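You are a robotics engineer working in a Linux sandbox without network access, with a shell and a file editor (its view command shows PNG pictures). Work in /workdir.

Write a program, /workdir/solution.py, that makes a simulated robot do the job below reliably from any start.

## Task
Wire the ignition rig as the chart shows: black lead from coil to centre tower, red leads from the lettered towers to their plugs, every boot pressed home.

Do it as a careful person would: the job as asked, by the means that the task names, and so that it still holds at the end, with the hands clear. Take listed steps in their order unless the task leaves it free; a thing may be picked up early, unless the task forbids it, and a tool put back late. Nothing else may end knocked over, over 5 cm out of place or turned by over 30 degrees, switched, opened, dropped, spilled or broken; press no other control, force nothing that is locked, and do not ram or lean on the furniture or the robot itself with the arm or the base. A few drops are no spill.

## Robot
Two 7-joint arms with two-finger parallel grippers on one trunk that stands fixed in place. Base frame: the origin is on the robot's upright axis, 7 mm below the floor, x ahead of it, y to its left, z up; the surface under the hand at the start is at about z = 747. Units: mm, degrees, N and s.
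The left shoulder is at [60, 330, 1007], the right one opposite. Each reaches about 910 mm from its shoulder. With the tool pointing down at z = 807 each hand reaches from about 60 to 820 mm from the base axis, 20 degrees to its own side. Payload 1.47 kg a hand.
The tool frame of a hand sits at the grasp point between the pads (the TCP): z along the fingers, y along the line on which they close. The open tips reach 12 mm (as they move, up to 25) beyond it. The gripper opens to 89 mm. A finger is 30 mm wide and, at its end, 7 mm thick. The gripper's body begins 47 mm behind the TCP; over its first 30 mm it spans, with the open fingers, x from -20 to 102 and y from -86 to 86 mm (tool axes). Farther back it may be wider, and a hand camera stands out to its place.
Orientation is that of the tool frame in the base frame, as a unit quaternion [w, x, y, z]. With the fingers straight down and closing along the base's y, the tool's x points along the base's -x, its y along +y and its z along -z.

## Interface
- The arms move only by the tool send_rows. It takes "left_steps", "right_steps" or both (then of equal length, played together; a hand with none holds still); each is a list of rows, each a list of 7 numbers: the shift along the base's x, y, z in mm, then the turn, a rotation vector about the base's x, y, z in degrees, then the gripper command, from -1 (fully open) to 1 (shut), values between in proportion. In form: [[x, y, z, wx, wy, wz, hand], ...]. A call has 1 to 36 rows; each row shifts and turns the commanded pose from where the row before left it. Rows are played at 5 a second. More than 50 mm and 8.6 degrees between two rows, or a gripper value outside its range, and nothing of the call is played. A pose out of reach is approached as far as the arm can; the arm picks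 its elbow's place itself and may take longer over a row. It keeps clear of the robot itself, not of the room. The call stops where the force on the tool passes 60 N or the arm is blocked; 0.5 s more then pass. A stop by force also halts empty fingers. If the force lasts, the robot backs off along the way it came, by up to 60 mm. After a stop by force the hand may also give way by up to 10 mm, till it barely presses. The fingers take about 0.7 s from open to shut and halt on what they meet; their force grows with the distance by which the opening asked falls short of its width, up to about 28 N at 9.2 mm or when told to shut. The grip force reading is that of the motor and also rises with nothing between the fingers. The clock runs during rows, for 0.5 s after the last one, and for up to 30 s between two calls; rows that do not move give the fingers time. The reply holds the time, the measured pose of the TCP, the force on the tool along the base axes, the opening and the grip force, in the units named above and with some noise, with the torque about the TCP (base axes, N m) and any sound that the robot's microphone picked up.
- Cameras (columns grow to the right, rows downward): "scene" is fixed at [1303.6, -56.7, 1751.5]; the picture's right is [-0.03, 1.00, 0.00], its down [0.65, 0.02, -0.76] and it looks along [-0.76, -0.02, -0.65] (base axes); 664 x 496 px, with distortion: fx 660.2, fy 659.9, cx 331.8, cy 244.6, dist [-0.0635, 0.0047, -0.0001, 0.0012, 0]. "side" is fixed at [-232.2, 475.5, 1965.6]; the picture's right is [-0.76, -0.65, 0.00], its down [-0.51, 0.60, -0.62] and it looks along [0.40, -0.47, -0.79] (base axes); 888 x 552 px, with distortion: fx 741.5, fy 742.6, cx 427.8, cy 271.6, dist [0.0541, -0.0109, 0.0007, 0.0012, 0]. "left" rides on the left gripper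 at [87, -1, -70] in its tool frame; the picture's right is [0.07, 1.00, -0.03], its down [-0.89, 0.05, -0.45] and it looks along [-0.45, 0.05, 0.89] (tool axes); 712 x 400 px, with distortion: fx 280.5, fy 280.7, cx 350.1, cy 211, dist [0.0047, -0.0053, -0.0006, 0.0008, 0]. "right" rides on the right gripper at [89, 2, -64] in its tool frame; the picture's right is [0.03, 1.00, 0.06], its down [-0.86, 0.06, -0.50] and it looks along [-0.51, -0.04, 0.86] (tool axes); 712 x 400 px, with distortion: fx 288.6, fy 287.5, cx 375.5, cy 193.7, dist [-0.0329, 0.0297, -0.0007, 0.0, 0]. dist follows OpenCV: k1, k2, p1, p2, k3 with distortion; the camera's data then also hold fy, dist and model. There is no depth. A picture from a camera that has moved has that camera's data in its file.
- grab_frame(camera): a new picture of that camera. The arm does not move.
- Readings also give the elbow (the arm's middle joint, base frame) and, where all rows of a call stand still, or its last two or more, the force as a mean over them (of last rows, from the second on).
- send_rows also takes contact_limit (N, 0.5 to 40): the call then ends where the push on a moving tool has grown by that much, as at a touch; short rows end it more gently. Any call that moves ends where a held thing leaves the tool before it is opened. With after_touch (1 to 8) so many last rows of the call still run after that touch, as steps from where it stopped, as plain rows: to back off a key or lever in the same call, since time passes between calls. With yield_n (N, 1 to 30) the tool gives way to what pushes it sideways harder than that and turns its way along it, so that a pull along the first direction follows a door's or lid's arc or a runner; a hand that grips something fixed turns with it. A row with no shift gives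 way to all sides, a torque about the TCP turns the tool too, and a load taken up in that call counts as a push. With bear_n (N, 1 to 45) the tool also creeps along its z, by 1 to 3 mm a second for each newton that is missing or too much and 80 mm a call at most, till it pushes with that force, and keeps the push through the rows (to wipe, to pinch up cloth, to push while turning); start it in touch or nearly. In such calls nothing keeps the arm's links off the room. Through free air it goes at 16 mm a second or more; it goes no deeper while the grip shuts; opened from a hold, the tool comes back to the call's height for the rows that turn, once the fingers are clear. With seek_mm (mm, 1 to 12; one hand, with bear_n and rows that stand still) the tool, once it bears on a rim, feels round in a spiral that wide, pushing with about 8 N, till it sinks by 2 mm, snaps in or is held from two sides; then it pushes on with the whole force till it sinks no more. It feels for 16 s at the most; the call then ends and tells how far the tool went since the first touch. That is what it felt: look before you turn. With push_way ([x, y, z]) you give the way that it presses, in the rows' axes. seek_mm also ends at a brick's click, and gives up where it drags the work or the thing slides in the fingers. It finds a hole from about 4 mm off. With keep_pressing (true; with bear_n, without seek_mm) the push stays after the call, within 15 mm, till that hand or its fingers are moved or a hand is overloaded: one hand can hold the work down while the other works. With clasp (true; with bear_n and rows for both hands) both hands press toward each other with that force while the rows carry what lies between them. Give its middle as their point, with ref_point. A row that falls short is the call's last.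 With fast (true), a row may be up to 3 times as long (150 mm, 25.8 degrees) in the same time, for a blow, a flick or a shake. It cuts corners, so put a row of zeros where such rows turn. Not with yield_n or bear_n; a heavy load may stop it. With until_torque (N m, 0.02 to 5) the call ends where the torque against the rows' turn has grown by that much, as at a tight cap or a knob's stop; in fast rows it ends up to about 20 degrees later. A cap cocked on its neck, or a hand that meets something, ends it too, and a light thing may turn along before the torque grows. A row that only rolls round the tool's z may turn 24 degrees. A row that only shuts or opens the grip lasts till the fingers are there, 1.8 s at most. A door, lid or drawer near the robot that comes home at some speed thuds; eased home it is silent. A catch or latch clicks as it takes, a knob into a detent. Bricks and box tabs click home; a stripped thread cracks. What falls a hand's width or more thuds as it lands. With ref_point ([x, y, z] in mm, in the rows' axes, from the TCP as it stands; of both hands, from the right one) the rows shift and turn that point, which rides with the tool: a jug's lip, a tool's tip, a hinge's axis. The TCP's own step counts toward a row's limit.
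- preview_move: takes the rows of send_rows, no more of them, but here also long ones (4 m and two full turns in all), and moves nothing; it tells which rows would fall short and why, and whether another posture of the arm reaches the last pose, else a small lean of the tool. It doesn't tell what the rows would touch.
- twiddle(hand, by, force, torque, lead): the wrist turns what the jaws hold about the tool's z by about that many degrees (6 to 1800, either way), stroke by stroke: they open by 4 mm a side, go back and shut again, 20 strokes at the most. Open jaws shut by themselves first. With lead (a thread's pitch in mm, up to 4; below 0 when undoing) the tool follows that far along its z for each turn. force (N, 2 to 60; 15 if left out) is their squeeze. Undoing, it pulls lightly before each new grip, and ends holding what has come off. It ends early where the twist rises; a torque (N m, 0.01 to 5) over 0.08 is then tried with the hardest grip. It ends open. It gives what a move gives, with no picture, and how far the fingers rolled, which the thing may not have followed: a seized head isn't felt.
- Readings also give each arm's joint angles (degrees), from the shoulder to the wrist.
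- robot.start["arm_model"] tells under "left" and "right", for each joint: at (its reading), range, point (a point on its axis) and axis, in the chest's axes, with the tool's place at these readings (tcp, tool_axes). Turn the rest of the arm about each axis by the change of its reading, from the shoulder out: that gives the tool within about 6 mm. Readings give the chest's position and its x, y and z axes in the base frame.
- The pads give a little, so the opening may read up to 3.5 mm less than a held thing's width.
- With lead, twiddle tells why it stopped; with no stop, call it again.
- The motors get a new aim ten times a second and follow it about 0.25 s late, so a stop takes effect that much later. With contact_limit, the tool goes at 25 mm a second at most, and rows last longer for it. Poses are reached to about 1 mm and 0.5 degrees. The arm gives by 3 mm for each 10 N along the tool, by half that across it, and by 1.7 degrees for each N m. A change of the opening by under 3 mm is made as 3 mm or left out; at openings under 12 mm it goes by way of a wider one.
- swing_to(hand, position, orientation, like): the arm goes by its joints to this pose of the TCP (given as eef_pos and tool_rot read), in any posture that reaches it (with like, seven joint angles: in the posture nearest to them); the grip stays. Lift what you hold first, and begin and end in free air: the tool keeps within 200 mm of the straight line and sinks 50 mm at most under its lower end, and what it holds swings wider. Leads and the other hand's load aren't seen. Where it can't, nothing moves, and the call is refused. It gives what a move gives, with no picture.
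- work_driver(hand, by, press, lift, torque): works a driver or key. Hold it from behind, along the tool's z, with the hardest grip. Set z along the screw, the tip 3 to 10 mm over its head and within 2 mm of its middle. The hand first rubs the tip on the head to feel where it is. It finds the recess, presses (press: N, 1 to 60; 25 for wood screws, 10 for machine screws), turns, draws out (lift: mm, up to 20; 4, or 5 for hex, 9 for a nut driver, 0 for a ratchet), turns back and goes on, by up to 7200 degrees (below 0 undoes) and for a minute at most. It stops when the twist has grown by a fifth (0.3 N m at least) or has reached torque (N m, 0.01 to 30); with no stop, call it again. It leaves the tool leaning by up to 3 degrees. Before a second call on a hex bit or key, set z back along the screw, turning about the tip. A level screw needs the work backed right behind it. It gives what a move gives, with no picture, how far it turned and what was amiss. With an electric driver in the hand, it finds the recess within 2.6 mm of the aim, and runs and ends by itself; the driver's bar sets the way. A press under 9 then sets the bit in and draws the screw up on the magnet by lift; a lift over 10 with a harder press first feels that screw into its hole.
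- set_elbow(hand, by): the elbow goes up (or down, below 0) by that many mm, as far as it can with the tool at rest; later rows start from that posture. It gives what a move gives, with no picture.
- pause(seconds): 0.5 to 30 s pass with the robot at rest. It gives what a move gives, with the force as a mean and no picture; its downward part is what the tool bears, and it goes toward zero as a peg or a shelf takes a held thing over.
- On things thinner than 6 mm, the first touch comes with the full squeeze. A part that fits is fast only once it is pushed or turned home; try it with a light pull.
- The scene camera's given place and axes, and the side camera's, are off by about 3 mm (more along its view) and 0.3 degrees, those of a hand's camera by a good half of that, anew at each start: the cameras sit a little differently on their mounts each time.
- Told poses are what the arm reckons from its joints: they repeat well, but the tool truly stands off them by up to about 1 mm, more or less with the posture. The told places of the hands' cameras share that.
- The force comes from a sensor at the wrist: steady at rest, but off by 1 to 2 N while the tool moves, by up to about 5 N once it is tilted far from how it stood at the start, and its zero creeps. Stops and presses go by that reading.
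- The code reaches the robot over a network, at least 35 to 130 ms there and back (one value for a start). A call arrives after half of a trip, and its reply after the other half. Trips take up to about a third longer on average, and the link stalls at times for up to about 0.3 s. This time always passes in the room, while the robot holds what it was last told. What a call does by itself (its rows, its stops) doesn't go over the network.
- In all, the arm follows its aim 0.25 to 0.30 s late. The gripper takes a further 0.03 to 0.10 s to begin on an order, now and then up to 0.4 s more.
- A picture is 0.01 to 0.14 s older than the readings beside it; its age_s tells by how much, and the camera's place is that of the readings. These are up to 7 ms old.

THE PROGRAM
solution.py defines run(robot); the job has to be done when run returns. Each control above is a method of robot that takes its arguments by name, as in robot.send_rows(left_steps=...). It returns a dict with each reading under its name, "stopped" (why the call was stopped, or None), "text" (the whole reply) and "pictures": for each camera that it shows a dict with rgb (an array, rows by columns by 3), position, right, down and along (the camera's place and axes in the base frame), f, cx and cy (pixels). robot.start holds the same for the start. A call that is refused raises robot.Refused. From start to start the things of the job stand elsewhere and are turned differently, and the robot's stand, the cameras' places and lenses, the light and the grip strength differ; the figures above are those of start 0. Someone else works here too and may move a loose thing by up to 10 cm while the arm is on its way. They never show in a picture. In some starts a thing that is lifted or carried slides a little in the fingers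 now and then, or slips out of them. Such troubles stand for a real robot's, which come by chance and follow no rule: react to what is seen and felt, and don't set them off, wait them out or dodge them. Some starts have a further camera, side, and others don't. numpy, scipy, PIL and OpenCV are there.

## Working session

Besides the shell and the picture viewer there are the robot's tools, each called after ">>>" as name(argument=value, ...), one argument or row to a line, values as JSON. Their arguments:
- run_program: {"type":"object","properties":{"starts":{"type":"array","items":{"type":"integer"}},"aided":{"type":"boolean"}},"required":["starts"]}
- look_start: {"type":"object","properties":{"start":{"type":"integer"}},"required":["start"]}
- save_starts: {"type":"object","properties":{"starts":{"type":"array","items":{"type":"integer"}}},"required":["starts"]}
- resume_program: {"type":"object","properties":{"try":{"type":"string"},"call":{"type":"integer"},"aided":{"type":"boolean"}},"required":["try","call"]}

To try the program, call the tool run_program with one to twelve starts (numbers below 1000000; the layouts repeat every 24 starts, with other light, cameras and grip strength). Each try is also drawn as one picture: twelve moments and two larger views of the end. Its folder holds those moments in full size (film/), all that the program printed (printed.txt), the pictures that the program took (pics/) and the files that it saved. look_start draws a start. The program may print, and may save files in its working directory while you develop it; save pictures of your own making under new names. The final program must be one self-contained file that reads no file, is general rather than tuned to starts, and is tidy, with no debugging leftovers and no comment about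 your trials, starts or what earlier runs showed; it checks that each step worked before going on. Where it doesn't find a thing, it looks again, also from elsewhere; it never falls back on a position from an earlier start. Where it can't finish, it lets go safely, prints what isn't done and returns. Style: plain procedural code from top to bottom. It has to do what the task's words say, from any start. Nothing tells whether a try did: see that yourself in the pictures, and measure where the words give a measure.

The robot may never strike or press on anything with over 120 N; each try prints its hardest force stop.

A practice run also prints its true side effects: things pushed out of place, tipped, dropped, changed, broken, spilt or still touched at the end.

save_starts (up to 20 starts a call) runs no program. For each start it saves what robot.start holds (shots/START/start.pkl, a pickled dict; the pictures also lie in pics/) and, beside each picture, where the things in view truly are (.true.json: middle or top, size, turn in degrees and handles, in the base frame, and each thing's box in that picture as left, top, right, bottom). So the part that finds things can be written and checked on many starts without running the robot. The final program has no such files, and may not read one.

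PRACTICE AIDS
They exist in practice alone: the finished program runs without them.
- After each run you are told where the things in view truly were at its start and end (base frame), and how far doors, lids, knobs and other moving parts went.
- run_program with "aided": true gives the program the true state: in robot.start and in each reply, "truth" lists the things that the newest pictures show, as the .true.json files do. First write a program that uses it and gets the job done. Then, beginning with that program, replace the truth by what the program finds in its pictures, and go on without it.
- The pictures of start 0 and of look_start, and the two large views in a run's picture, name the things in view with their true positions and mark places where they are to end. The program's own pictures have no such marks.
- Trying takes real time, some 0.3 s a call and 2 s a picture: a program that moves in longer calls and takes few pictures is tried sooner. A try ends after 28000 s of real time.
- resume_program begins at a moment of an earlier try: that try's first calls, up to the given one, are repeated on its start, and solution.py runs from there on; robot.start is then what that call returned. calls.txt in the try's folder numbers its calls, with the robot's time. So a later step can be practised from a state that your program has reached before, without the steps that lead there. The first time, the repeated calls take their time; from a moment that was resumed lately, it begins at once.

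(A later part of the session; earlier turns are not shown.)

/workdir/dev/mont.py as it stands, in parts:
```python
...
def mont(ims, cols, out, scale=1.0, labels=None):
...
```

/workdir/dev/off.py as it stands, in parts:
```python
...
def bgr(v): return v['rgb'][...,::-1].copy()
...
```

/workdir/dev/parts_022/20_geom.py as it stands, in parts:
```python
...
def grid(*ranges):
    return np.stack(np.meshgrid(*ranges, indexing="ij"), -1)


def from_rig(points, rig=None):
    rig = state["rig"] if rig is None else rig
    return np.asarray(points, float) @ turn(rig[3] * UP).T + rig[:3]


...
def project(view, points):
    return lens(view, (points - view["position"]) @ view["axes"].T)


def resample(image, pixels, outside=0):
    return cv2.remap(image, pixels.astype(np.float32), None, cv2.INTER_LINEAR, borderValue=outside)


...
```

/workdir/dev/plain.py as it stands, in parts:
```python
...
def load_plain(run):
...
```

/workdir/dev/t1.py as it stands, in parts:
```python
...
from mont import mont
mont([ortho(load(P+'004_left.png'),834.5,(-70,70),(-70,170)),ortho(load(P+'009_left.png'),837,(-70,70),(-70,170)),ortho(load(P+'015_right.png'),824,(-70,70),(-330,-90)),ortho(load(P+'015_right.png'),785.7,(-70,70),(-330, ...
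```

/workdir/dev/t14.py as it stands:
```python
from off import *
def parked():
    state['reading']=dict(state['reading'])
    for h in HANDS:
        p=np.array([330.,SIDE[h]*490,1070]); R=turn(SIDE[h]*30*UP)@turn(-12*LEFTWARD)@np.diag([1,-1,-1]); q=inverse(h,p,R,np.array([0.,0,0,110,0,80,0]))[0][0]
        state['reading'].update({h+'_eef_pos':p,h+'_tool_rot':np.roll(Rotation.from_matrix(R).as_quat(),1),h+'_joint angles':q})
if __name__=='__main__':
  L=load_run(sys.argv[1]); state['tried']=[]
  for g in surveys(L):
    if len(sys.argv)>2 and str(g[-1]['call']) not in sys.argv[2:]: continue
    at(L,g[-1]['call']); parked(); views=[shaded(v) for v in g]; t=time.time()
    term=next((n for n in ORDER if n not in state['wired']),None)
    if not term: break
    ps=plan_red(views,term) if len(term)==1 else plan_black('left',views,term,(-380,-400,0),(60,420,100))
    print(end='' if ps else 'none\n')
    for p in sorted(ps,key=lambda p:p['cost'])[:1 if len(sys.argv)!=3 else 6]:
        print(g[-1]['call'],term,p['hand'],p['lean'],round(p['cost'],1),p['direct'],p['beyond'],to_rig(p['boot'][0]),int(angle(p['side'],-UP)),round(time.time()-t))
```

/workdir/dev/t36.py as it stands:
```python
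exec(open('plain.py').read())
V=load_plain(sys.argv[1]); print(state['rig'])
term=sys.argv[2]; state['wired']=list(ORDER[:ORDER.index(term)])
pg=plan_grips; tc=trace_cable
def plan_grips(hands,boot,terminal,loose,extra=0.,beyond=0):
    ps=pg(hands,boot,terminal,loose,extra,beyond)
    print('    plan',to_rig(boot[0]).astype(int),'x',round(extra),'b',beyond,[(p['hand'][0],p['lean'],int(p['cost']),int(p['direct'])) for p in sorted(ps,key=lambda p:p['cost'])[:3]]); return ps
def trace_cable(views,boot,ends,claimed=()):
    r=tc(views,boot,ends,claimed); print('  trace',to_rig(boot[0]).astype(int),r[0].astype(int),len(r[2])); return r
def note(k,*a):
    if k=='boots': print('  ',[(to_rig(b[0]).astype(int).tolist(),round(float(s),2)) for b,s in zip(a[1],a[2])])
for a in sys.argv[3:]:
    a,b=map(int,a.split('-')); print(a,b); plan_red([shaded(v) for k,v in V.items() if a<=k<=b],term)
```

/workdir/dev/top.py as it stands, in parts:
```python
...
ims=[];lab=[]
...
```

>>> run_program(
  starts=[7200,7201,7202,7204,7206,7207,7211,7213,7215,7216,7221,7222],
)

```text
start 7200: the program ran to its end; ended at 824 s after 537 calls; force stops 0; side effects: none; picture: runs/025_start7200/film.png
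truly, at the start (base frame, mm): black ignition lead middle [417.0, 20.0, 752.0]; black lead boot middle [431.0, 171.0, 756.0], turned -3.0 degrees; black lead boot middle [390.0, -128.0, 756.0], turned -5.0 degrees; red ignition lead middle [270.0, -99.0, 751.0]; red lead boot middle [243.0, 151.0, 756.0], turned 14.0 degrees; red lead boot middle [220.0, -347.0, 756.0], turned -19.0 degrees; red ignition lead middle [336.0, -11.0, 752.0]; red lead boot middle [392.0, 228.0, 756.0], turned -8.0 degrees; red lead boot middle [332.0, -263.0, 757.0], turned -2.0 degrees; red ignition lead middle [338.0, -149.0, 754.0]; red lead boot middle [273.0, 100.0, 756.0], turned -161.0 degrees; red lead boot middle [386.0, -402.0, 756.0], turned 6.0 degrees; red ignition lead middle [464.0, 31.0, 751.0]; red lead boot middle [471.0, 287.0, 756.0], turned 8.0 degrees; red lead boot middle [426.0, -222.0, 756.0], turned -20.0 degrees; wiring chart middle [709.0, -256.0, 882.0], turned -92.0 degrees
truly, at the end (base frame, mm): black ignition lead middle [552.0, 9.0, 967.0]; black lead boot middle [541.0, 75.0, 885.0], turned -48.0 degrees; black lead boot middle [535.0, -50.0, 894.0], turned -121.0 degrees; red ignition lead middle [442.0, -197.0, 893.0]; red lead boot middle [556.0, -76.0, 881.0], turned 80.0 degrees; red lead boot middle [481.0, -337.0, 798.0], turned 83.0 degrees; red ignition lead middle [403.0, -157.0, 880.0]; red lead boot middle [508.0, -73.0, 881.0], turned -11.0 degrees; red lead boot middle [487.0, -227.0, 797.0], turned 86.0 degrees; red ignition lead middle [456.0, -149.0, 864.0]; red lead boot middle [560.0, -26.0, 881.0], turned -55.0 degrees; red lead boot middle [484.0, -282.0, 797.0], turned 87.0 degrees; red ignition lead middle [413.0, -101.0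, 888.0]; red lead boot middle [511.0, -24.0, 881.0], turned -32.0 degrees; red lead boot middle [490.0, -172.0, 796.0], turned 91.0 degrees
Every boot is home.

start 7201: the program ran to its end; ended at 925 s after 623 calls; force stops 0; side effects: none; picture: runs/025_start7201/film.png
truly, at the start (base frame, mm): black ignition lead middle [587.0, 103.0, 759.0]; black lead boot middle [659.0, 237.0, 760.0], turned -37.0 degrees; black lead boot middle [501.0, -21.0, 759.0], turned -36.0 degrees; red ignition lead middle [320.0, -33.0, 754.0]; red lead boot middle [400.0, 208.0, 759.0], turned -24.0 degrees; red lead boot middle [308.0, -285.0, 759.0], turned 10.0 degrees; red ignition lead middle [374.0, 25.0, 757.0]; red lead boot middle [402.0, 275.0, 759.0], turned -39.0 degrees; red lead boot middle [356.0, -231.0, 759.0], turned -8.0 degrees; red ignition lead middle [556.0, -155.0, 761.0]; red lead boot middle [515.0, 88.0, 760.0], turned 12.0 degrees; red lead boot middle [467.0, -371.0, 760.0], turned -64.0 degrees; red ignition lead middle [455.0, 0.0, 754.0]; red lead boot middle [498.0, 253.0, 759.0], turned -10.0 degrees; red lead boot middle [407.0, -253.0, 759.0], turned -10.0 degrees; wiring chart middle [843.0, -313.0, 886.0], turned -113.0 degrees
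truly, at the end (base frame, mm): black ignition lead middle [671.0, 62.0, 969.0]; black lead boot middle [675.0, 125.0, 887.0], turned -57.0 degrees; black lead boot middle [647.0, 3.0, 895.0], turned -95.0 degrees; red ignition lead middle [530.0, -118.0, 884.0]; red lead boot middle [664.0, -27.0, 883.0], turned 71.0 degrees; red lead boot middle [544.0, -270.0, 800.0], turned 75.0 degrees; red ignition lead middle [563.0, -76.0, 895.0]; red lead boot middle [675.0, 22.0, 883.0], turned -22.0 degrees; red lead boot middle [556.0, -217.0, 800.0], turned 73.0 degrees; red ignition lead middle [524.0, -31.0, 902.0]; red lead boot middle [628.0, 33.0, 883.0], turned -29.0 degrees; red lead boot middle [582.0, -110.0, 800.0], turned 77.0 degrees; red ignition lead middle [515.0, -77.0, 900.0]; red lead boot middle [617.0, -16.0, 883.0], turned 13.0 degrees; red lead boot middle [569.0, -163.0, 800.0], turned 78.0 degrees
Every boot is home.

start 7202: the program ran to its end; ended at 838 s after 558 calls; force stops 0; side effects: none; picture: runs/025_start7202/film.png
truly, at the start (base frame, mm): black ignition lead middle [522.0, 42.0, 739.0]; black lead boot middle [513.0, 187.0, 743.0], turned -2.0 degrees; black lead boot middle [505.0, -98.0, 743.0], turned -25.0 degrees; red ignition lead middle [334.0, -37.0, 739.0]; red lead boot middle [347.0, 218.0, 743.0], turned -4.0 degrees; red lead boot middle [299.0, -289.0, 743.0], turned -13.0 degrees; red ignition lead middle [370.0, -49.0, 739.0]; red lead boot middle [379.0, 204.0, 743.0], turned 1.0 degrees; red lead boot middle [331.0, -301.0, 743.0], turned -6.0 degrees; red ignition lead middle [398.0, -118.0, 739.0]; red lead boot middle [409.0, 138.0, 743.0], turned -3.0 degrees; red lead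 boot middle [382.0, -373.0, 743.0], turned -3.0 degrees; red ignition lead middle [429.0, -135.0, 739.0]; red lead boot middle [485.0, 111.0, 743.0], turned -24.0 degrees; red lead boot middle [436.0, -386.0, 743.0], turned 17.0 degrees; wiring chart middle [871.0, -241.0, 873.0], turned -98.0 degrees
truly, at the end (base frame, mm): black ignition lead middle [630.0, 78.0, 948.0]; black lead boot middle [629.0, 143.0, 869.0], turned -50.0 degrees; black lead boot middle [622.0, 18.0, 877.0], turned -66.0 degrees; red ignition lead middle [530.0, -129.0, 880.0]; red lead boot middle [643.0, -9.0, 865.0], turned 80.0 degrees; red lead boot middle [569.0, -268.0, 785.0], turned 82.0 degrees; red ignition lead middle [544.0, -78.0, 870.0]; red lead boot middle [647.0, 42.0, 865.0], turned -12.0 degrees; red lead boot middle [572.0, -213.0, 784.0], turned 85.0 degrees; red ignition lead middle [503.0, -80.0, 882.0]; red lead boot middle [595.0, -4.0, 865.0], turned 21.0 degrees; red lead boot middle [576.0, -159.0, 784.0], turned 89.0 degrees; red ignition lead middle [509.0, -32.0, 885.0]; red lead boot middle [598.0, 45.0, 865.0], turned -31.0 degrees; red lead boot middle [579.0, -104.0, 784.0], turned 93.0 degrees
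Every boot is home.

start 7204: the program ran to its end; ended at 1045 s after 648 calls; force stops 0; side effects: none; picture: runs/025_start7204/film.png
truly, at the start (base frame, mm): black ignition lead middle [605.0, 152.0, 755.0]; black lead boot middle [597.0, 297.0, 759.0], turned -11.0 degrees; black lead boot middle [605.0, 6.0, 759.0], turned -14.0 degrees; red ignition lead middle [360.0, -108.0, 753.0]; red lead boot middle [421.0, 142.0, 759.0], turned -18.0 degrees; red lead boot middle [334.0, -362.0, 759.0], turned 5.0 degrees; red ignition lead middle [460.0, 47.0, 754.0]; red lead boot middle [416.0, 295.0, 759.0], turned 11.0 degrees; red lead boot middle [414.0, -196.0, 759.0], turned -31.0 degrees; red ignition lead middle [476.0, -94.0, 756.0]; red lead boot middle [544.0, 154.0, 760.0], turned -32.0 degrees; red lead boot middle [427.0, -347.0, 759.0], turned -10.0 degrees; red ignition lead middle [514.0, 29.0, 754.0]; red lead boot middle [482.0, 284.0, 759.0], turned 5.0 degrees; red lead boot middle [538.0, -228.0, 759.0], turned 5.0 degrees
truly, at the end (base frame, mm): black ignition lead middle [715.0, 83.0, 970.0]; black lead boot middle [713.0, 147.0, 888.0], turned -48.0 degrees; black lead boot middle [701.0, 21.0, 897.0], turned -28.0 degrees; red ignition lead middle [573.0, -31.0, 902.0]; red lead boot middle [677.0, 50.0, 883.0], turned 7.0 degrees; red lead boot middle [646.0, -98.0, 802.0], turned 62.0 degrees; red ignition lead middle [608.0, -70.0, 869.0]; red lead boot middle [725.0, 45.0, 884.0], turned -19.0 degrees; red lead boot middle [635.0, -206.0, 800.0], turned 82.0 degrees; red ignition lead middle [596.0, -98.0, 851.0]; red lead boot middle [719.0, -6.0, 884.0], turned 100.0 degrees; red lead boot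 middle [628.0, -260.0, 799.0], turned 82.0 degrees; red ignition lead middle [573.0, -68.0, 887.0]; red lead boot middle [671.0, 1.0, 883.0], turned 0.0 degrees; red lead boot middle [641.0, -152.0, 799.0], turned 88.0 degrees
Looking again: the lead has to be laid aside first.
Looking again: the lead has to be laid aside first.
Looking again: the lead has to be laid aside first.
Every boot is home.

start 7206: the program ran to its end; ended at 912 s after 590 calls; force stops 0; side effects: none; picture: runs/025_start7206/film.png
truly, at the start (base frame, mm): black ignition lead middle [440.0, 8.0, 742.0]; black lead boot middle [488.0, 151.0, 741.0], turned -21.0 degrees; black lead boot middle [388.0, -133.0, 742.0], turned 171.0 degrees; red ignition lead middle [347.0, 6.0, 737.0]; red lead boot middle [329.0, 260.0, 741.0], turned -3.0 degrees; red lead boot middle [377.0, -247.0, 741.0], turned 1.0 degrees; red ignition lead middle [450.0, 25.0, 737.0]; red lead boot middle [387.0, 272.0, 741.0], turned 12.0 degrees; red lead boot middle [533.0, -216.0, 741.0], turned 25.0 degrees; red ignition lead middle [418.0, -168.0, 737.0]; red lead boot middle [373.0, 84.0, 741.0], turned 10.0 degrees; red lead boot middle [458.0, -420.0, 741.0], turned 10.0 degrees; red ignition lead middle [443.0, -71.0, 737.0]; red lead boot middle [379.0, 176.0, 741.0], turned 13.0 degrees; red lead boot middle [493.0, -321.0, 741.0], turned 9.0 degrees
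truly, at the end (base frame, mm): black ignition lead middle [592.0, 94.0, 947.0]; black lead boot middle [576.0, 157.0, 867.0], turned 4.0 degrees; black lead boot middle [589.0, 32.0, 874.0], turned -143.0 degrees; red ignition lead middle [525.0, -127.0, 882.0]; red lead boot middle [615.0, 9.0, 863.0], turned 99.0 degrees; red lead boot middle [586.0, -258.0, 784.0], turned 80.0 degrees; red ignition lead middle [530.0, -76.0, 870.0]; red lead boot middle [610.0, 60.0, 863.0], turned -1.0 degrees; red lead boot middle [580.0, -204.0, 783.0], turned 94.0 degrees; red ignition lead middle [489.0, -87.0, 881.0]; red lead boot middle [567.0, 5.0, 863.0], turned 0.0 degrees; red lead boot middle [575.0, -150.0, 783.0], turned 99.0 degrees; red ignition lead middle [486.0, -39.0, 884.0]; red lead boot middle [562.0, 55.0, 863.0], turned -23.0 degrees; red lead boot middle [569.0, -95.0, 783.0], turned 98.0 degrees
Looking again: the grip is too shallow to press with.
Every boot is home.

start 7207: the program ran to its end; ended at 913 s after 587 calls; force stops 0; side effects: none; picture: runs/025_start7207/film.png
truly, at the start (base frame, mm): black ignition lead middle [462.0, 94.0, 736.0]; black lead boot middle [439.0, 244.0, 740.0], turned 5.0 degrees; black lead boot middle [493.0, -53.0, 740.0], turned 16.0 degrees; red ignition lead middle [328.0, -28.0, 736.0]; red lead boot middle [267.0, 221.0, 740.0], turned 13.0 degrees; red lead boot middle [384.0, -277.0, 740.0], turned 13.0 degrees; red ignition lead middle [353.0, 38.0, 736.0]; red lead boot middle [278.0, 282.0, 740.0], turned 18.0 degrees; red lead boot middle [404.0, -212.0, 740.0], turned 10.0 degrees; red ignition lead middle [389.0, -61.0, 736.0]; red lead boot middle [344.0,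 191.0, 740.0], turned 8.0 degrees; red lead boot middle [444.0, -311.0, 740.0], turned 17.0 degrees; red ignition lead middle [462.0, -118.0, 736.0]; red lead boot middle [398.0, 126.0, 740.0], turned 10.0 degrees; red lead boot middle [532.0, -363.0, 740.0], turned 12.0 degrees
truly, at the end (base frame, mm): black ignition lead middle [597.0, 148.0, 948.0]; black lead boot middle [574.0, 209.0, 867.0], turned -34.0 degrees; black lead boot middle [600.0, 87.0, 875.0], turned -89.0 degrees; red ignition lead middle [554.0, -79.0, 877.0]; red lead boot middle [628.0, 67.0, 863.0], turned 98.0 degrees; red lead boot middle [626.0, -203.0, 782.0], turned 98.0 degrees; red ignition lead middle [551.0, -26.0, 863.0]; red lead boot middle [618.0, 116.0, 863.0], turned 18.0 degrees; red lead boot middle [614.0, -150.0, 781.0], turned 102.0 degrees; red ignition lead middle [512.0, -40.0, 879.0]; red lead boot middle [581.0, 57.0, 863.0], turned 38.0 degrees; red lead boot middle [603.0, -96.0, 781.0], turned 105.0 degrees; red ignition lead middle [502.0, 4.0, 883.0]; red lead boot middle [570.0, 106.0, 863.0], turned -18.0 degrees; red lead boot middle [591.0, -43.0, 781.0], turned 105.0 degrees
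Every boot is home.

start 7211: the program ran to its end; ended at 1158 s after 719 calls; force stops 0; side effects: none; picture: runs/025_start7211/film.png
truly, at the start (base frame, mm): black ignition lead middle [506.0, 138.0, 757.0]; black lead boot middle [529.0, 287.0, 758.0], turned -7.0 degrees; black lead boot middle [458.0, -3.0, 760.0], turned -29.0 degrees; red ignition lead middle [287.0, -57.0, 754.0]; red lead boot middle [284.0, 197.0, 758.0], turned -11.0 degrees; red lead boot middle [349.0, -304.0, 758.0], turned 22.0 degrees; red ignition lead middle [393.0, 95.0, 754.0]; red lead boot middle [421.0, 351.0, 758.0], turned -7.0 degrees; red lead boot middle [359.0, -160.0, 758.0], turned -7.0 degrees; red ignition lead middle [411.0, -190.0, 755.0]; red lead boot middle [376.0, 65.0, 760.0], turned -2.0 degrees; red lead boot middle [449.0, -444.0, 758.0], turned 11.0 degrees; red ignition lead middle [491.0, 2.0, 754.0]; red lead boot middle [465.0, 258.0, 758.0], turned 5.0 degrees; red lead boot middle [512.0, -254.0, 758.0], turned 5.0 degrees; wiring chart middle [821.0, -131.0, 875.0], turned -93.0 degrees
truly, at the end (base frame, mm): black ignition lead middle [607.0, 112.0, 969.0]; black lead boot middle [594.0, 176.0, 887.0], turned -50.0 degrees; black lead boot middle [599.0, 51.0, 895.0], turned -99.0 degrees; red ignition lead middle [481.0, -20.0, 899.0]; red lead boot middle [573.0, 75.0, 883.0], turned 17.0 degrees; red lead boot middle [565.0, -76.0, 802.0], turned 79.0 degrees; red ignition lead middle [523.0, -53.0, 871.0]; red lead boot middle [621.0, 77.0, 883.0], turned 3.0 degrees; red lead boot middle [570.0, -185.0, 800.0], turned 90.0 degrees; red ignition lead middle [519.0, -82.0, 853.0]; red lead boot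 middle [623.0, 27.0, 883.0], turned -2.0 degrees; red lead boot middle [572.0, -238.0, 799.0], turned 86.0 degrees; red ignition lead middle [486.0, -58.0, 885.0]; red lead boot middle [574.0, 26.0, 883.0], turned 23.0 degrees; red lead boot middle [568.0, -131.0, 799.0], turned 98.0 degrees
Looking again: the right arm was stopped: stopped (right hand): the held thing left the tool; the commanded pose is now the measured one.
Looking again: the lead has to be laid aside first.
Looking again: the lead has to be laid aside first.
Looking again: the lead has to be laid aside first.
Looking again: the lead has to be laid aside first.
Every boot is home.

start 7213: the program ran to its end; ended at 1068 s after 680 calls; force stops 0; side effects: none; picture: runs/025_start7213/film.png
truly, at the start (base frame, mm): black ignition lead middle [493.0, 128.0, 751.0]; black lead boot middle [501.0, 279.0, 755.0], turned -8.0 degrees; black lead boot middle [474.0, -21.0, 755.0], turned -13.0 degrees; red ignition lead middle [317.0, -99.0, 750.0]; red lead boot middle [329.0, 156.0, 755.0], turned 2.0 degrees; red lead boot middle [301.0, -355.0, 755.0], turned -4.0 degrees; red ignition lead middle [363.0, 53.0, 754.0]; red lead boot middle [419.0, 289.0, 756.0], turned -157.0 degrees; red lead boot middle [211.0, -144.0, 745.0], turned -54.0 degrees; red ignition lead middle [370.0, -53.0, 750.0]; red lead boot middle [401.0, 203.0, 755.0], turned -7.0 degrees; red lead boot middle [335.0, -308.0, 755.0], turned -7.0 degrees; red ignition lead middle [473.0, -40.0, 753.0]; red lead boot middle [553.0, 201.0, 763.0], turned 155.0 degrees; red lead boot middle [463.0, -292.0, 755.0], turned 8.0 degrees; wiring chart middle [749.0, -341.0, 888.0], turned -109.0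 degrees
truly, at the end (base frame, mm): black ignition lead middle [601.0, 80.0, 966.0]; black lead boot middle [599.0, 144.0, 883.0], turned -45.0 degrees; black lead boot middle [584.0, 20.0, 892.0], turned -84.0 degrees; red ignition lead middle [485.0, -122.0, 892.0]; red lead boot middle [604.0, -8.0, 880.0], turned 83.0 degrees; red lead boot middle [511.0, -262.0, 796.0], turned 79.0 degrees; red ignition lead middle [491.0, -43.0, 837.0]; red lead boot middle [562.0, 48.0, 879.0], turned 53.0 degrees; red lead boot middle [531.0, -99.0, 797.0], turned 82.0 degrees; red ignition lead middle [496.0, -73.0, 873.0]; red lead boot middle [611.0, 42.0, 879.0], turned -9.0 degrees; red lead boot middle [518.0, -208.0, 796.0], turned 81.0 degrees; red ignition lead middle [455.0, -74.0, 891.0]; red lead boot middle [556.0, -1.0, 879.0], turned -44.0 degrees; red lead boot middle [525.0, -154.0, 796.0], turned 84.0 degrees
Looking again: the grip is too shallow to press with.
Looking again: the lead has to be laid aside first.
Every boot is home.

start 7215: the program ran to its end; ended at 1075 s after 683 calls; force stops 0; side effects: none; picture: runs/025_start7215/film.png
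truly, at the start (base frame, mm): black ignition lead middle [431.0, 83.0, 749.0]; black lead boot middle [408.0, 232.0, 751.0], turned 11.0 degrees; black lead boot middle [444.0, -67.0, 751.0], turned 179.0 degrees; red ignition lead middle [261.0, -55.0, 745.0]; red lead boot middle [267.0, 202.0, 750.0], turned -1.0 degrees; red lead boot middle [230.0, -306.0, 750.0], turned -31.0 degrees; red ignition lead middle [298.0, 50.0, 745.0]; red lead boot middle [305.0, 307.0, 750.0], turned -2.0 degrees; red lead boot middle [288.0, -207.0, 750.0], turned -1.0 degrees; red ignition lead middle [334.0, -15.0, 745.0]; red lead boot middle [328.0, 242.0, 750.0], turned 1.0 degrees; red lead boot middle [336.0, -272.0, 750.0], turned 1.0 degrees; red ignition lead middle [425.0, 127.0, 745.0]; red lead boot middle [466.0, 381.0, 750.0], turned -9.0 degrees; red lead boot middle [382.0, -127.0, 750.0], turned -9.0 degrees; wiring chart middle [760.0, -187.0, 883.0], turned -96.0 degrees
truly, at the end (base frame, mm): black ignition lead middle [559.0, 156.0, 960.0]; black lead boot middle [547.0, 223.0, 878.0], turned -37.0 degrees; black lead boot middle [547.0, 98.0, 886.0], turned -144.0 degrees; red ignition lead middle [465.0, -62.0, 894.0]; red lead boot middle [569.0, 72.0, 874.0], turned 107.0 degrees; red lead boot middle [507.0, -190.0, 792.0], turned 79.0 degrees; red ignition lead middle [478.0, -2.0, 869.0]; red lead boot middle [571.0, 123.0, 874.0], turned -7.0 degrees; red lead boot middle [507.0, -136.0, 791.0], turned 88.0 degrees; red ignition lead middle [437.0, 36.0, 899.0]; red lead boot middle [522.0, 123.0, 874.0], turned -20.0 degrees; red lead boot middle [508.0, -26.0, 791.0], turned 89.0 degrees; red ignition lead middle [433.0, -7.0, 862.0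]; red lead boot middle [521.0, 74.0, 874.0], turned 20.0 degrees; red lead boot middle [508.0, -81.0, 791.0], turned 91.0 degrees
Looking again: the boot did not snap home.
Looking again: the lead has slipped in the right hand.
Every boot is home.

start 7216: the program ran to its end; ended at 1097 s after 680 calls; force stops 0; side effects: none; picture: runs/025_start7216/film.png
truly, at the start (base frame, mm): black ignition lead middle [583.0, -42.0, 745.0]; black lead boot middle [508.0, 89.0, 745.0], turned 29.0 degrees; black lead boot middle [631.0, -185.0, 746.0], turned 1.0 degrees; red ignition lead middle [540.0, -146.0, 742.0]; red lead boot middle [420.0, 81.0, 745.0], turned 16.0 degrees; red lead boot middle [656.0, -375.0, 745.0], turned -152.0 degrees; red ignition lead middle [474.0, -4.0, 745.0]; red lead boot middle [389.0, 237.0, 745.0], turned 23.0 degrees; red lead boot middle [522.0, -255.0, 745.0], turned 2.0 degrees; red ignition lead middle [519.0, -133.0, 740.0]; red lead boot middle [463.0, 118.0, 745.0], turned 12.0 degrees; red lead boot middle [570.0, -385.0, 745.0], turned 12.0 degrees; red ignition lead middle [574.0, 0.0, 740.0]; red lead boot middle [479.0, 239.0, 745.0], turned 21.0 degrees; red lead boot middle [664.0, -241.0, 745.0], turned 20.0 degrees
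truly, at the end (base frame, mm): black ignition lead middle [693.0, 122.0, 955.0]; black lead boot middle [669.0, 183.0, 873.0], turned -17.0 degrees; black lead boot middle [698.0, 60.0, 881.0], turned -95.0 degrees; red ignition lead middle [647.0, -56.0, 851.0]; red lead boot middle [716.0, 91.0, 868.0], turned -112.0 degrees; red lead boot middle [715.0, -176.0, 785.0], turned 100.0 degrees; red ignition lead middle [652.0, -106.0, 883.0]; red lead boot middle [726.0, 41.0, 869.0], turned 103.0 degrees; red lead boot middle [727.0, -229.0, 786.0], turned 98.0 degrees; red ignition lead middle [616.0, -69.0, 886.0]; red lead boot middle [679.0, 31.0, 868.0], turned 55.0 degrees; red lead boot middle [703.0, -123.0, 786.0], turned 105.0 degrees; red ignition lead middle [518.0, 49.0, 751.0]; red lead boot middle [473.0, 282.0, 745.0], turned -7.0 degrees; red lead boot middle [690.0, -69.0, 785.0], turned 108.0 degrees
Looking again: the lead has to be laid aside first.
Looking again: the boot on 4 has come off.
Looking again: no lead for it is in sight and in reach.
Looking again: no lead for it is in sight and in reach.
Looking again: no lead for it is in sight and in reach.
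Looking again: no lead for it is in sight and in reach.
Looking again: no lead for it is in sight and in reach.
Looking again: no lead for it is in sight and in reach.
Giving up: no attempt worked.
Not done: 4, A.

start 7221: the program ran to its end; ended at 925 s after 591 calls; force stops 0; side effects: none; picture: runs/025_start7221/film.png
truly, at the start (base frame, mm): black ignition lead middle [482.0, 103.0, 743.0]; black lead boot middle [493.0, 243.0, 746.0], turned 2.0 degrees; black lead boot middle [475.0, -42.0, 746.0], turned 0.0 degrees; red ignition lead middle [248.0, -98.0, 742.0]; red lead boot middle [267.0, 156.0, 746.0], turned -5.0 degrees; red lead boot middle [224.0, -352.0, 746.0], turned -5.0 degrees; red ignition lead middle [380.0, 83.0, 742.0]; red lead boot middle [356.0, 334.0, 746.0], turned 14.0 degrees; red lead boot middle [359.0, -169.0, 746.0], turned -8.0 degrees; red ignition lead middle [468.0, 37.0, 752.0]; red lead boot middle [471.0, 288.0, 746.0], turned -10.0 degrees; red lead boot middle [526.0, -201.0, 797.0], turned 51.0 degrees; red ignition lead middle [398.0, -84.0, 742.0]; red lead boot middle [402.0, 170.0, 746.0], turned -1.0 degrees; red lead boot middle [389.0, -339.0, 746.0], turned 0.0 degrees; wiring chart middle [784.0, -244.0, 870.0], turned -82.0 degrees
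truly, at the end (base frame, mm): black ignition lead middle [564.0, 71.0, 948.0]; black lead boot middle [566.0, 139.0, 871.0], turned -56.0 degrees; black lead boot middle [556.0, 15.0, 878.0], turned -144.0 degrees; red ignition lead middle [464.0, -132.0, 882.0]; red lead boot middle [577.0, -12.0, 867.0], turned 101.0 degrees; red lead boot middle [501.0, -271.0, 788.0], turned 82.0 degrees; red ignition lead middle [479.0, -79.0, 872.0]; red lead boot middle [582.0, 38.0, 867.0], turned 3.0 degrees; red lead boot middle [505.0, -216.0, 788.0], turned 85.0 degrees; red ignition lead middle [438.0, -35.0, 889.0]; red lead boot middle [533.0, 41.0, 867.0], turned 165.0 degrees; red lead boot middle [514.0, -107.0, 788.0], turned -92.0 degrees; red ignition lead middle [436.0, -81.0, 884.0]; red lead boot middle [529.0, -8.0, 867.0], turned 57.0 degrees; red lead boot middle [509.0, -162.0, 787.0], turned -100.0 degrees
Looking again: the lead has to be laid aside first.
Every boot is home.

start 7222: the program ran to its end; ended at 535 s after 355 calls; force stops 0; side effects: ig red0 lead a on the floor; picture: runs/025_start7222/film.png
truly, at the start (base frame, mm): black ignition lead middle [494.0, 135.0, 737.0]; black lead boot middle [482.0, 286.0, 741.0], turned 9.0 degrees; black lead boot middle [496.0, -16.0, 741.0], turned 5.0 degrees; red ignition lead middle [285.0, 62.0, 736.0]; red lead boot middle [302.0, 315.0, 741.0], turned -11.0 degrees; red lead boot middle [336.0, -186.0, 741.0], turned 22.0 degrees; red ignition lead middle [391.0, 151.0, 739.0]; red lead boot middle [446.0, 402.0, 741.0], turned -11.0 degrees; red lead boot middle [311.0, -92.0, 748.0], turned -21.0 degrees; red ignition lead middle [384.0, -70.0, 736.0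]; red lead boot middle [340.0, 181.0, 741.0], turned 15.0 degrees; red lead boot middle [379.0, -325.0, 741.0], turned -7.0 degrees; red ignition lead middle [440.0, 52.0, 739.0]; red lead boot middle [339.0, 284.0, 742.0], turned 27.0 degrees; red lead boot middle [489.0, -199.0, 741.0], turned 8.0 degrees
truly, at the end (base frame, mm): black ignition lead middle [595.0, 201.0, 953.0]; black lead boot middle [589.0, 262.0, 869.0], turned -44.0 degrees; black lead boot middle [592.0, 137.0, 878.0], turned -96.0 degrees; red ignition lead middle [242.0, -318.0, 18.0]; red lead boot middle [308.0, -560.0, 7.0], turned -167.0 degrees; red lead boot middle [151.0, -83.0, 56.0], turned -166.0 degrees; red ignition lead middle [325.0, 177.0, 731.0]; red lead boot middle [437.0, 405.0, 741.0], turned -25.0 degrees; red lead boot middle [200.0, -14.0, 653.0], turned -159.0 degrees; red ignition lead middle [368.0, 101.0, 745.0]; red lead boot middle [226.0, 310.0, 724.0], turned 25.0 degrees; red lead boot middle [558.0, -43.0, 780.0], turned -104.0 degrees; red ignition lead middle [379.0, 148.0, 755.0]; red lead boot middle [322.0, 381.0, 741.0], turned -6.0 degrees; red lead boot middle [558.0, 12.0, 782.0], turned 92.0 degrees
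Looking again: no lead for it is in sight and in reach.
Looking again: no lead for it is in sight and in reach.
Looking again: no lead for it is in sight and in reach.
Looking again: no lead for it is in sight and in reach.
Looking again: no lead for it is in sight and in reach.
Looking again: no lead for it is in sight and in reach.
Looking again: no lead for it is in sight and in reach.
Giving up: no attempt worked.
Not done: 3, 4, C, B, D, A.
```

View /workdir/runs/025_start7222/film.png

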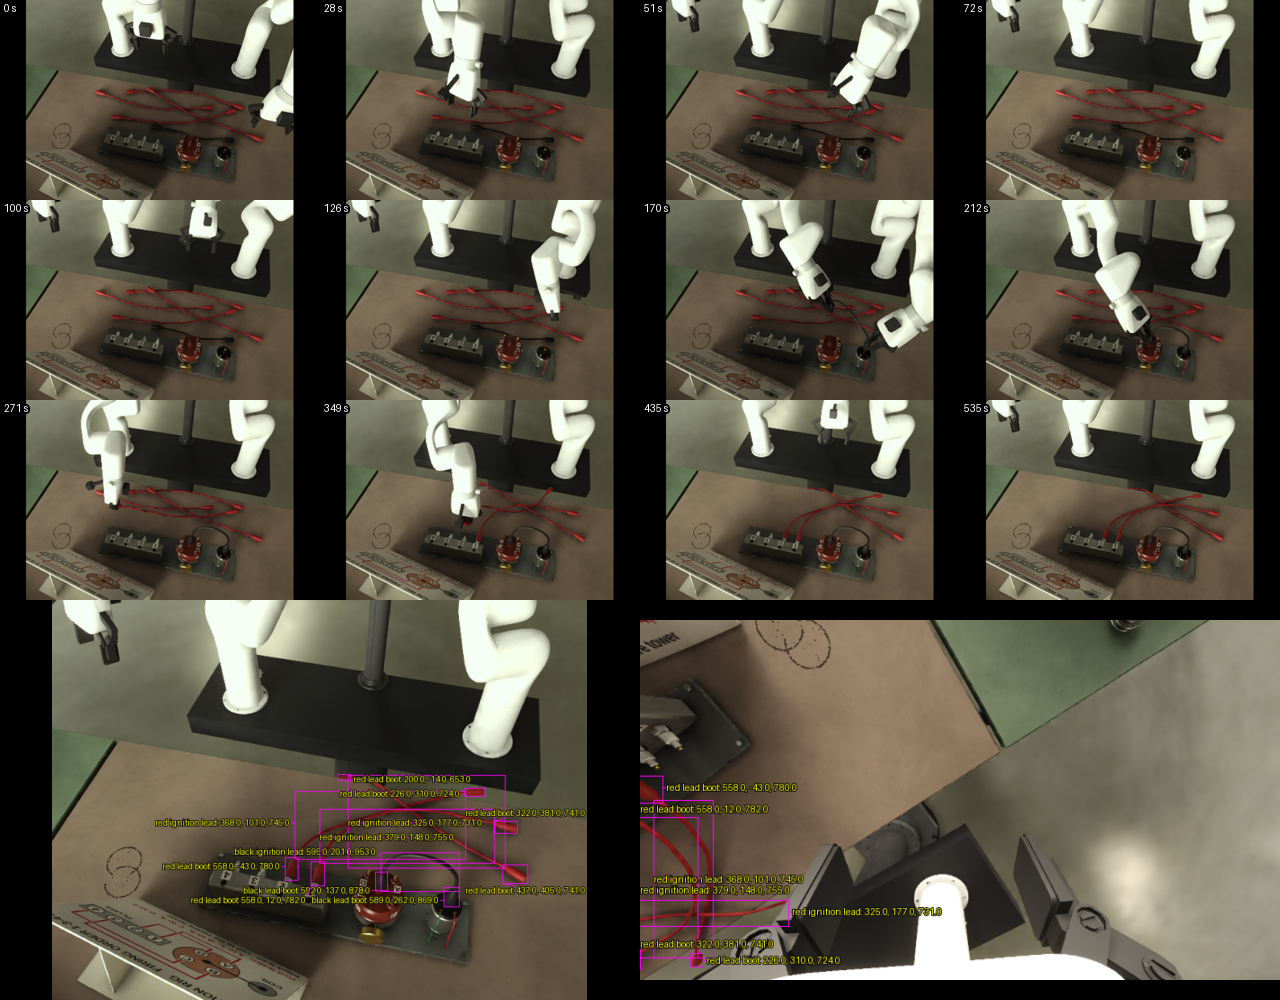

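```bash
cd /workdir/runs; for r in 025_start7222 025_start7216; do ls $r/pics | grep png | sed 's/_right.png/r/; s/_left.png/l/' | tr '\n' ' '; echo; done
```

```text
000l 000r 000_scene.png 000_side.png 001l 002r 012l 019r 021r 025r 027r 032r 036r 046l 050l 053l 060l 069r 077l 079l 081l 084l 090l 094l 100l 102l 118r 120r 125r 127r 181r 184r 187r 190r 192r 195r 201r 203r 232r 236r 239r 242r 244r 246r 252r 254r 296r 299r 302r 305r 307r 309r 312r 315r 318r 320r 322r 324r 326r 330r 333r 335r 337r 339r 342r 345r 349r 351r 353r 355r 358r 361r 363r 366r 368r 370r 373r 376r 378r 380r 383r 386r 389r 392r 394r 396r 
000l 000r 000_scene.png 000_side.png 001l 002r 012l 019r 022r 025r 028r 033r 037r 048l 054l 058l 063l 073r 083l 085l 088l 090l 092l 095l 101l 103l 118r 120r 125r 127r 189r 191r 195r 198r 200r 202r 208r 210r 242r 244r 247r 250r 252r 254r 260r 262r 293r 295r 298r 301r 303r 306r 311r 314r 342r 344r 347r 351r 353r 355r 360r 362r 397l 399l 401l 404l 407l 410l 415l 417l 444l 446l 448l 452l 455l 457l 465r 467r 509l 511l 513l 516l 519l 521l 527l 529l 566l 568l 570l 573l 576l 578l 587r 589r 625l 627l 629l 632l 635l 637l 645r 647r 650r 654r 656r 658r 660r 662r 665r 668r 670r 672r 675r 677r 681r 684r 686r 688r 691r 693r 696r 699r 701r 703r 705r 707r 710r 713r 716r 718r 721r 723r 726r 729r 731r 733r 
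```

>>> save_starts(
  starts=[7216,7222,7204,7211,7213,7215],
)

```text
shots/7216: start.pkl, pics/000_scene.true.json, pics/000_right.true.json, pics/000_left.true.json, pics/000_side.true.json
shots/7222: start.pkl, pics/000_scene.true.json, pics/000_right.true.json, pics/000_left.true.json, pics/000_side.true.json
shots/7204: start.pkl, pics/000_scene.true.json, pics/000_right.true.json, pics/000_left.true.json, pics/000_side.true.json
shots/7211: start.pkl, pics/000_scene.true.json, pics/000_right.true.json, pics/000_left.true.json, pics/000_side.true.json
shots/7213: start.pkl, pics/000_scene.true.json, pics/000_right.true.json, pics/000_left.true.json, pics/000_side.true.json
shots/7215: start.pkl, pics/000_scene.true.json, pics/000_right.true.json, pics/000_left.true.json, pics/000_side.true.json
```

```bash
cd /workdir/dev; cat top.py; cat > ptop.py <<'E'
exec(open('plain.py').read())
# ptop.py cols run a-b ... : top view of surveys of a plain run
V=load_plain(sys.argv[2]); ims=[]
for a in sys.argv[3:]:
    lo,hi=map(int,a.split('-')); vs=[v for k,v in V.items() if lo<=k<=hi]
    P=from_rig(grid(np.arange(80,-430,-1.4),np.arange(460,-540,-1.4),[6])[:,:,0])
    st=np.array([np.where(resample(v['hidden'],project(v,P),1)[...,None],np.nan,resample(bgr(v),project(v,P))) for v in vs])
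    ims.append(np.nan_to_num(np.nanmean(st,0)).astype(np.uint8))
mont(ims,int(sys.argv[1]),'/workdir/v/a.png',1,sys.argv[3:])
E
python3 ptop.py 2 025_start7222 77-94 181-195 232-246 296-309 2>/dev/null; python3 t36.py 025_start7222 1 181-195;  python3 t36.py 025_start7222 2 232-246; python3 t36.py 025_start7222 3 296-309
```

```text
from off import *
# top.py cols run call call ... : table mosaic (rig frame, u up, v left) of the survey ending at/before each call
ims=[];lab=[]
for a in sys.argv[2:]:
    if '_' in a: L=load_run(a); d=a; S=surveys(L); continue
    for g in (S if a=='all' else [[g for g in S if g[0]['call']<=int(a)][-1]]):
        pts=from_rig(grid(np.arange(90,-420,-2.),np.arange(450,-560,-2.),[8])[:,:,0])
        im=np.zeros(pts.shape[:2]+(3,),np.uint8); best=np.full(pts.shape[:2],1e9)
        for v in g:
            px=project(v,pts); dist=norm(pts-v['position'])+1e4*resample(v['hidden'],px,9)
            m=dist<best; im[m]=resample(bgr(v),px)[m]; best=np.minimum(best,dist)
        ims.append(np.uint8(np.clip(im*(150/np.percentile(im[...,2],70)),0,255))); lab.append(f"{d[9:]} {g[-1]['call']} {''.join(n for n in g[0]['wired'] if len(n)==1)}")
mont(ims,int(sys.argv[1]),'../v/a.png',min(1,3/int(sys.argv[1])),lab)
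[591.6 137.1 730.9   1.1]
181 195
   [([-256, 72, 10], 0.82), ([-264, 173, 9], 0.82), ([-136, 290, 10], 0.81), ([-281, 206, 9], 0.81), ([-252, -340, 8], 0.76), ([-106, -358, 7], 0.71), ([-224, -482, 7], 0.69), ([-294, -246, 15], 0.67)]
  trace [-256   72   10] [99 99 99 99 99 99  4 99] 43
    plan [-256   72   10] x 45 b 0 [('r', 85, 47, 1), ('l', 85, 47, 1), ('r', 70, 48, 1)]
  trace [-264  173    9] [99 99 99 99  7  4 99 99] 43
    plan [-264  173    9] x 41 b 0 [('r', 85, 43, 1), ('l', 85, 43, 1), ('r', 70, 44, 1)]
  trace [-136  290   10] [99 99 99 99 99 99 99  4] 43
    plan [-136  290   10] x 44 b 0 [('l', 85, 45, 1), ('l', 70, 46, 1), ('r', 55, 49, 1)]
  trace [-281  206    9] [99 99 99 99  4 99 99 93] 43
    plan [-281  206    9] x 52 b 0 [('r', 85, 55, 1), ('r', 70, 56, 1), ('l', 85, 57, 1)]
  trace [-252 -340    8] [99  6 99  5 99 99 99 99] 43
    plan [-252 -340    8] x 25 b 0 [('r', 85, 26, 1), ('r', 70, 27, 1), ('r', 55, 29, 1)]
  trace [-106 -358    7] [99  4 99 50 99 99 99 99] 43
    plan [-106 -358    7] x 16 b 0 [('r', 85, 20, 1), ('r', 70, 21, 1), ('r', 55, 23, 1)]
  trace [-224 -482    7] [ 4 99 99 99 99 99 99 99] 43
    plan [-224 -482    7] x 22 b 0 [('r', 85, 23, 1), ('r', 70, 24, 1), ('r', 55, 26, 1)]
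  trace [-294 -246   15] [99 99  4 32 99 99 99 99] 43
    plan [-294 -246   15] x 22 b 0 [('r', 85, 24, 1), ('r', 70, 25, 1), ('r', 55, 27, 1)]
[591.6 137.1 730.9   1.1]
232 246
   [([-262, 268, 9], 0.83), ([-135, 290, 9], 0.82), ([-283, 207, 9], 0.81), ([-252, -339, 9], 0.75), ([-231, -481, 7], 0.7), ([-293, -247, 17], 0.67), ([-216, -65, 9], 0.54), ([-271, 69, 10], 0.53), ([-253, 29, 9], 0.5)]
  trace [ -11 -125   52] [ 4 10 35 99 99 99 99 99 99] 43
  trace [-283  207    9] [99 99 99  4 99 94 99 99 99] 43
    plan [-283  207    9] x 52 b 0 [('r', 85, 55, 1), ('r', 70, 55, 1), ('l', 70, 56, 1)]
  trace [-252 -339    9] [53 99  5 99 99 99 99 99 99] 43
    plan [-252 -339    9] x 25 b 0 [('r', 85, 26, 1), ('r', 70, 27, 1), ('r', 55, 30, 1)]
  trace [-231 -481    7] [99 99 99 99 99 99 46  4 23] 43
    plan [-231 -481    7] x 21 b 0 [('r', 85, 23, 1), ('r', 70, 24, 1), ('r', 55, 26, 1)]
  trace [-293 -247   17] [11  4 81 99 99 99 99 99 99] 43
    plan [-293 -247   17] x 22 b 0 [('r', 85, 24, 1), ('r', 70, 25, 1), ('r', 55, 28, 1)]
  trace [-216  -65    9] [99 99 99 99 99 99 99 99 99] 33
  trace [-271   69   10] [99 99 99 99  4 99 99 99 99] 43
    plan [-271   69   10] x 62 b 0 [('r', 85, 65, 1), ('l', 85, 65, 1), ('r', 70, 66, 1)]
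  trace [-253   29    9] [99 99 99 99 23 99 99 99 99] 43
[591.6 137.1 730.9   1.1]
296 309
   [([-373, 200, -12], 0.85), ([-262, 273, 8], 0.83), ([-138, 291, 9], 0.79)]
  trace [ -11 -125   52] [18  4 22] 43
  trace [ -11 -180   52] [ 5 26 99] 43
  trace [-138  291    9] [99 99 99] 43
```

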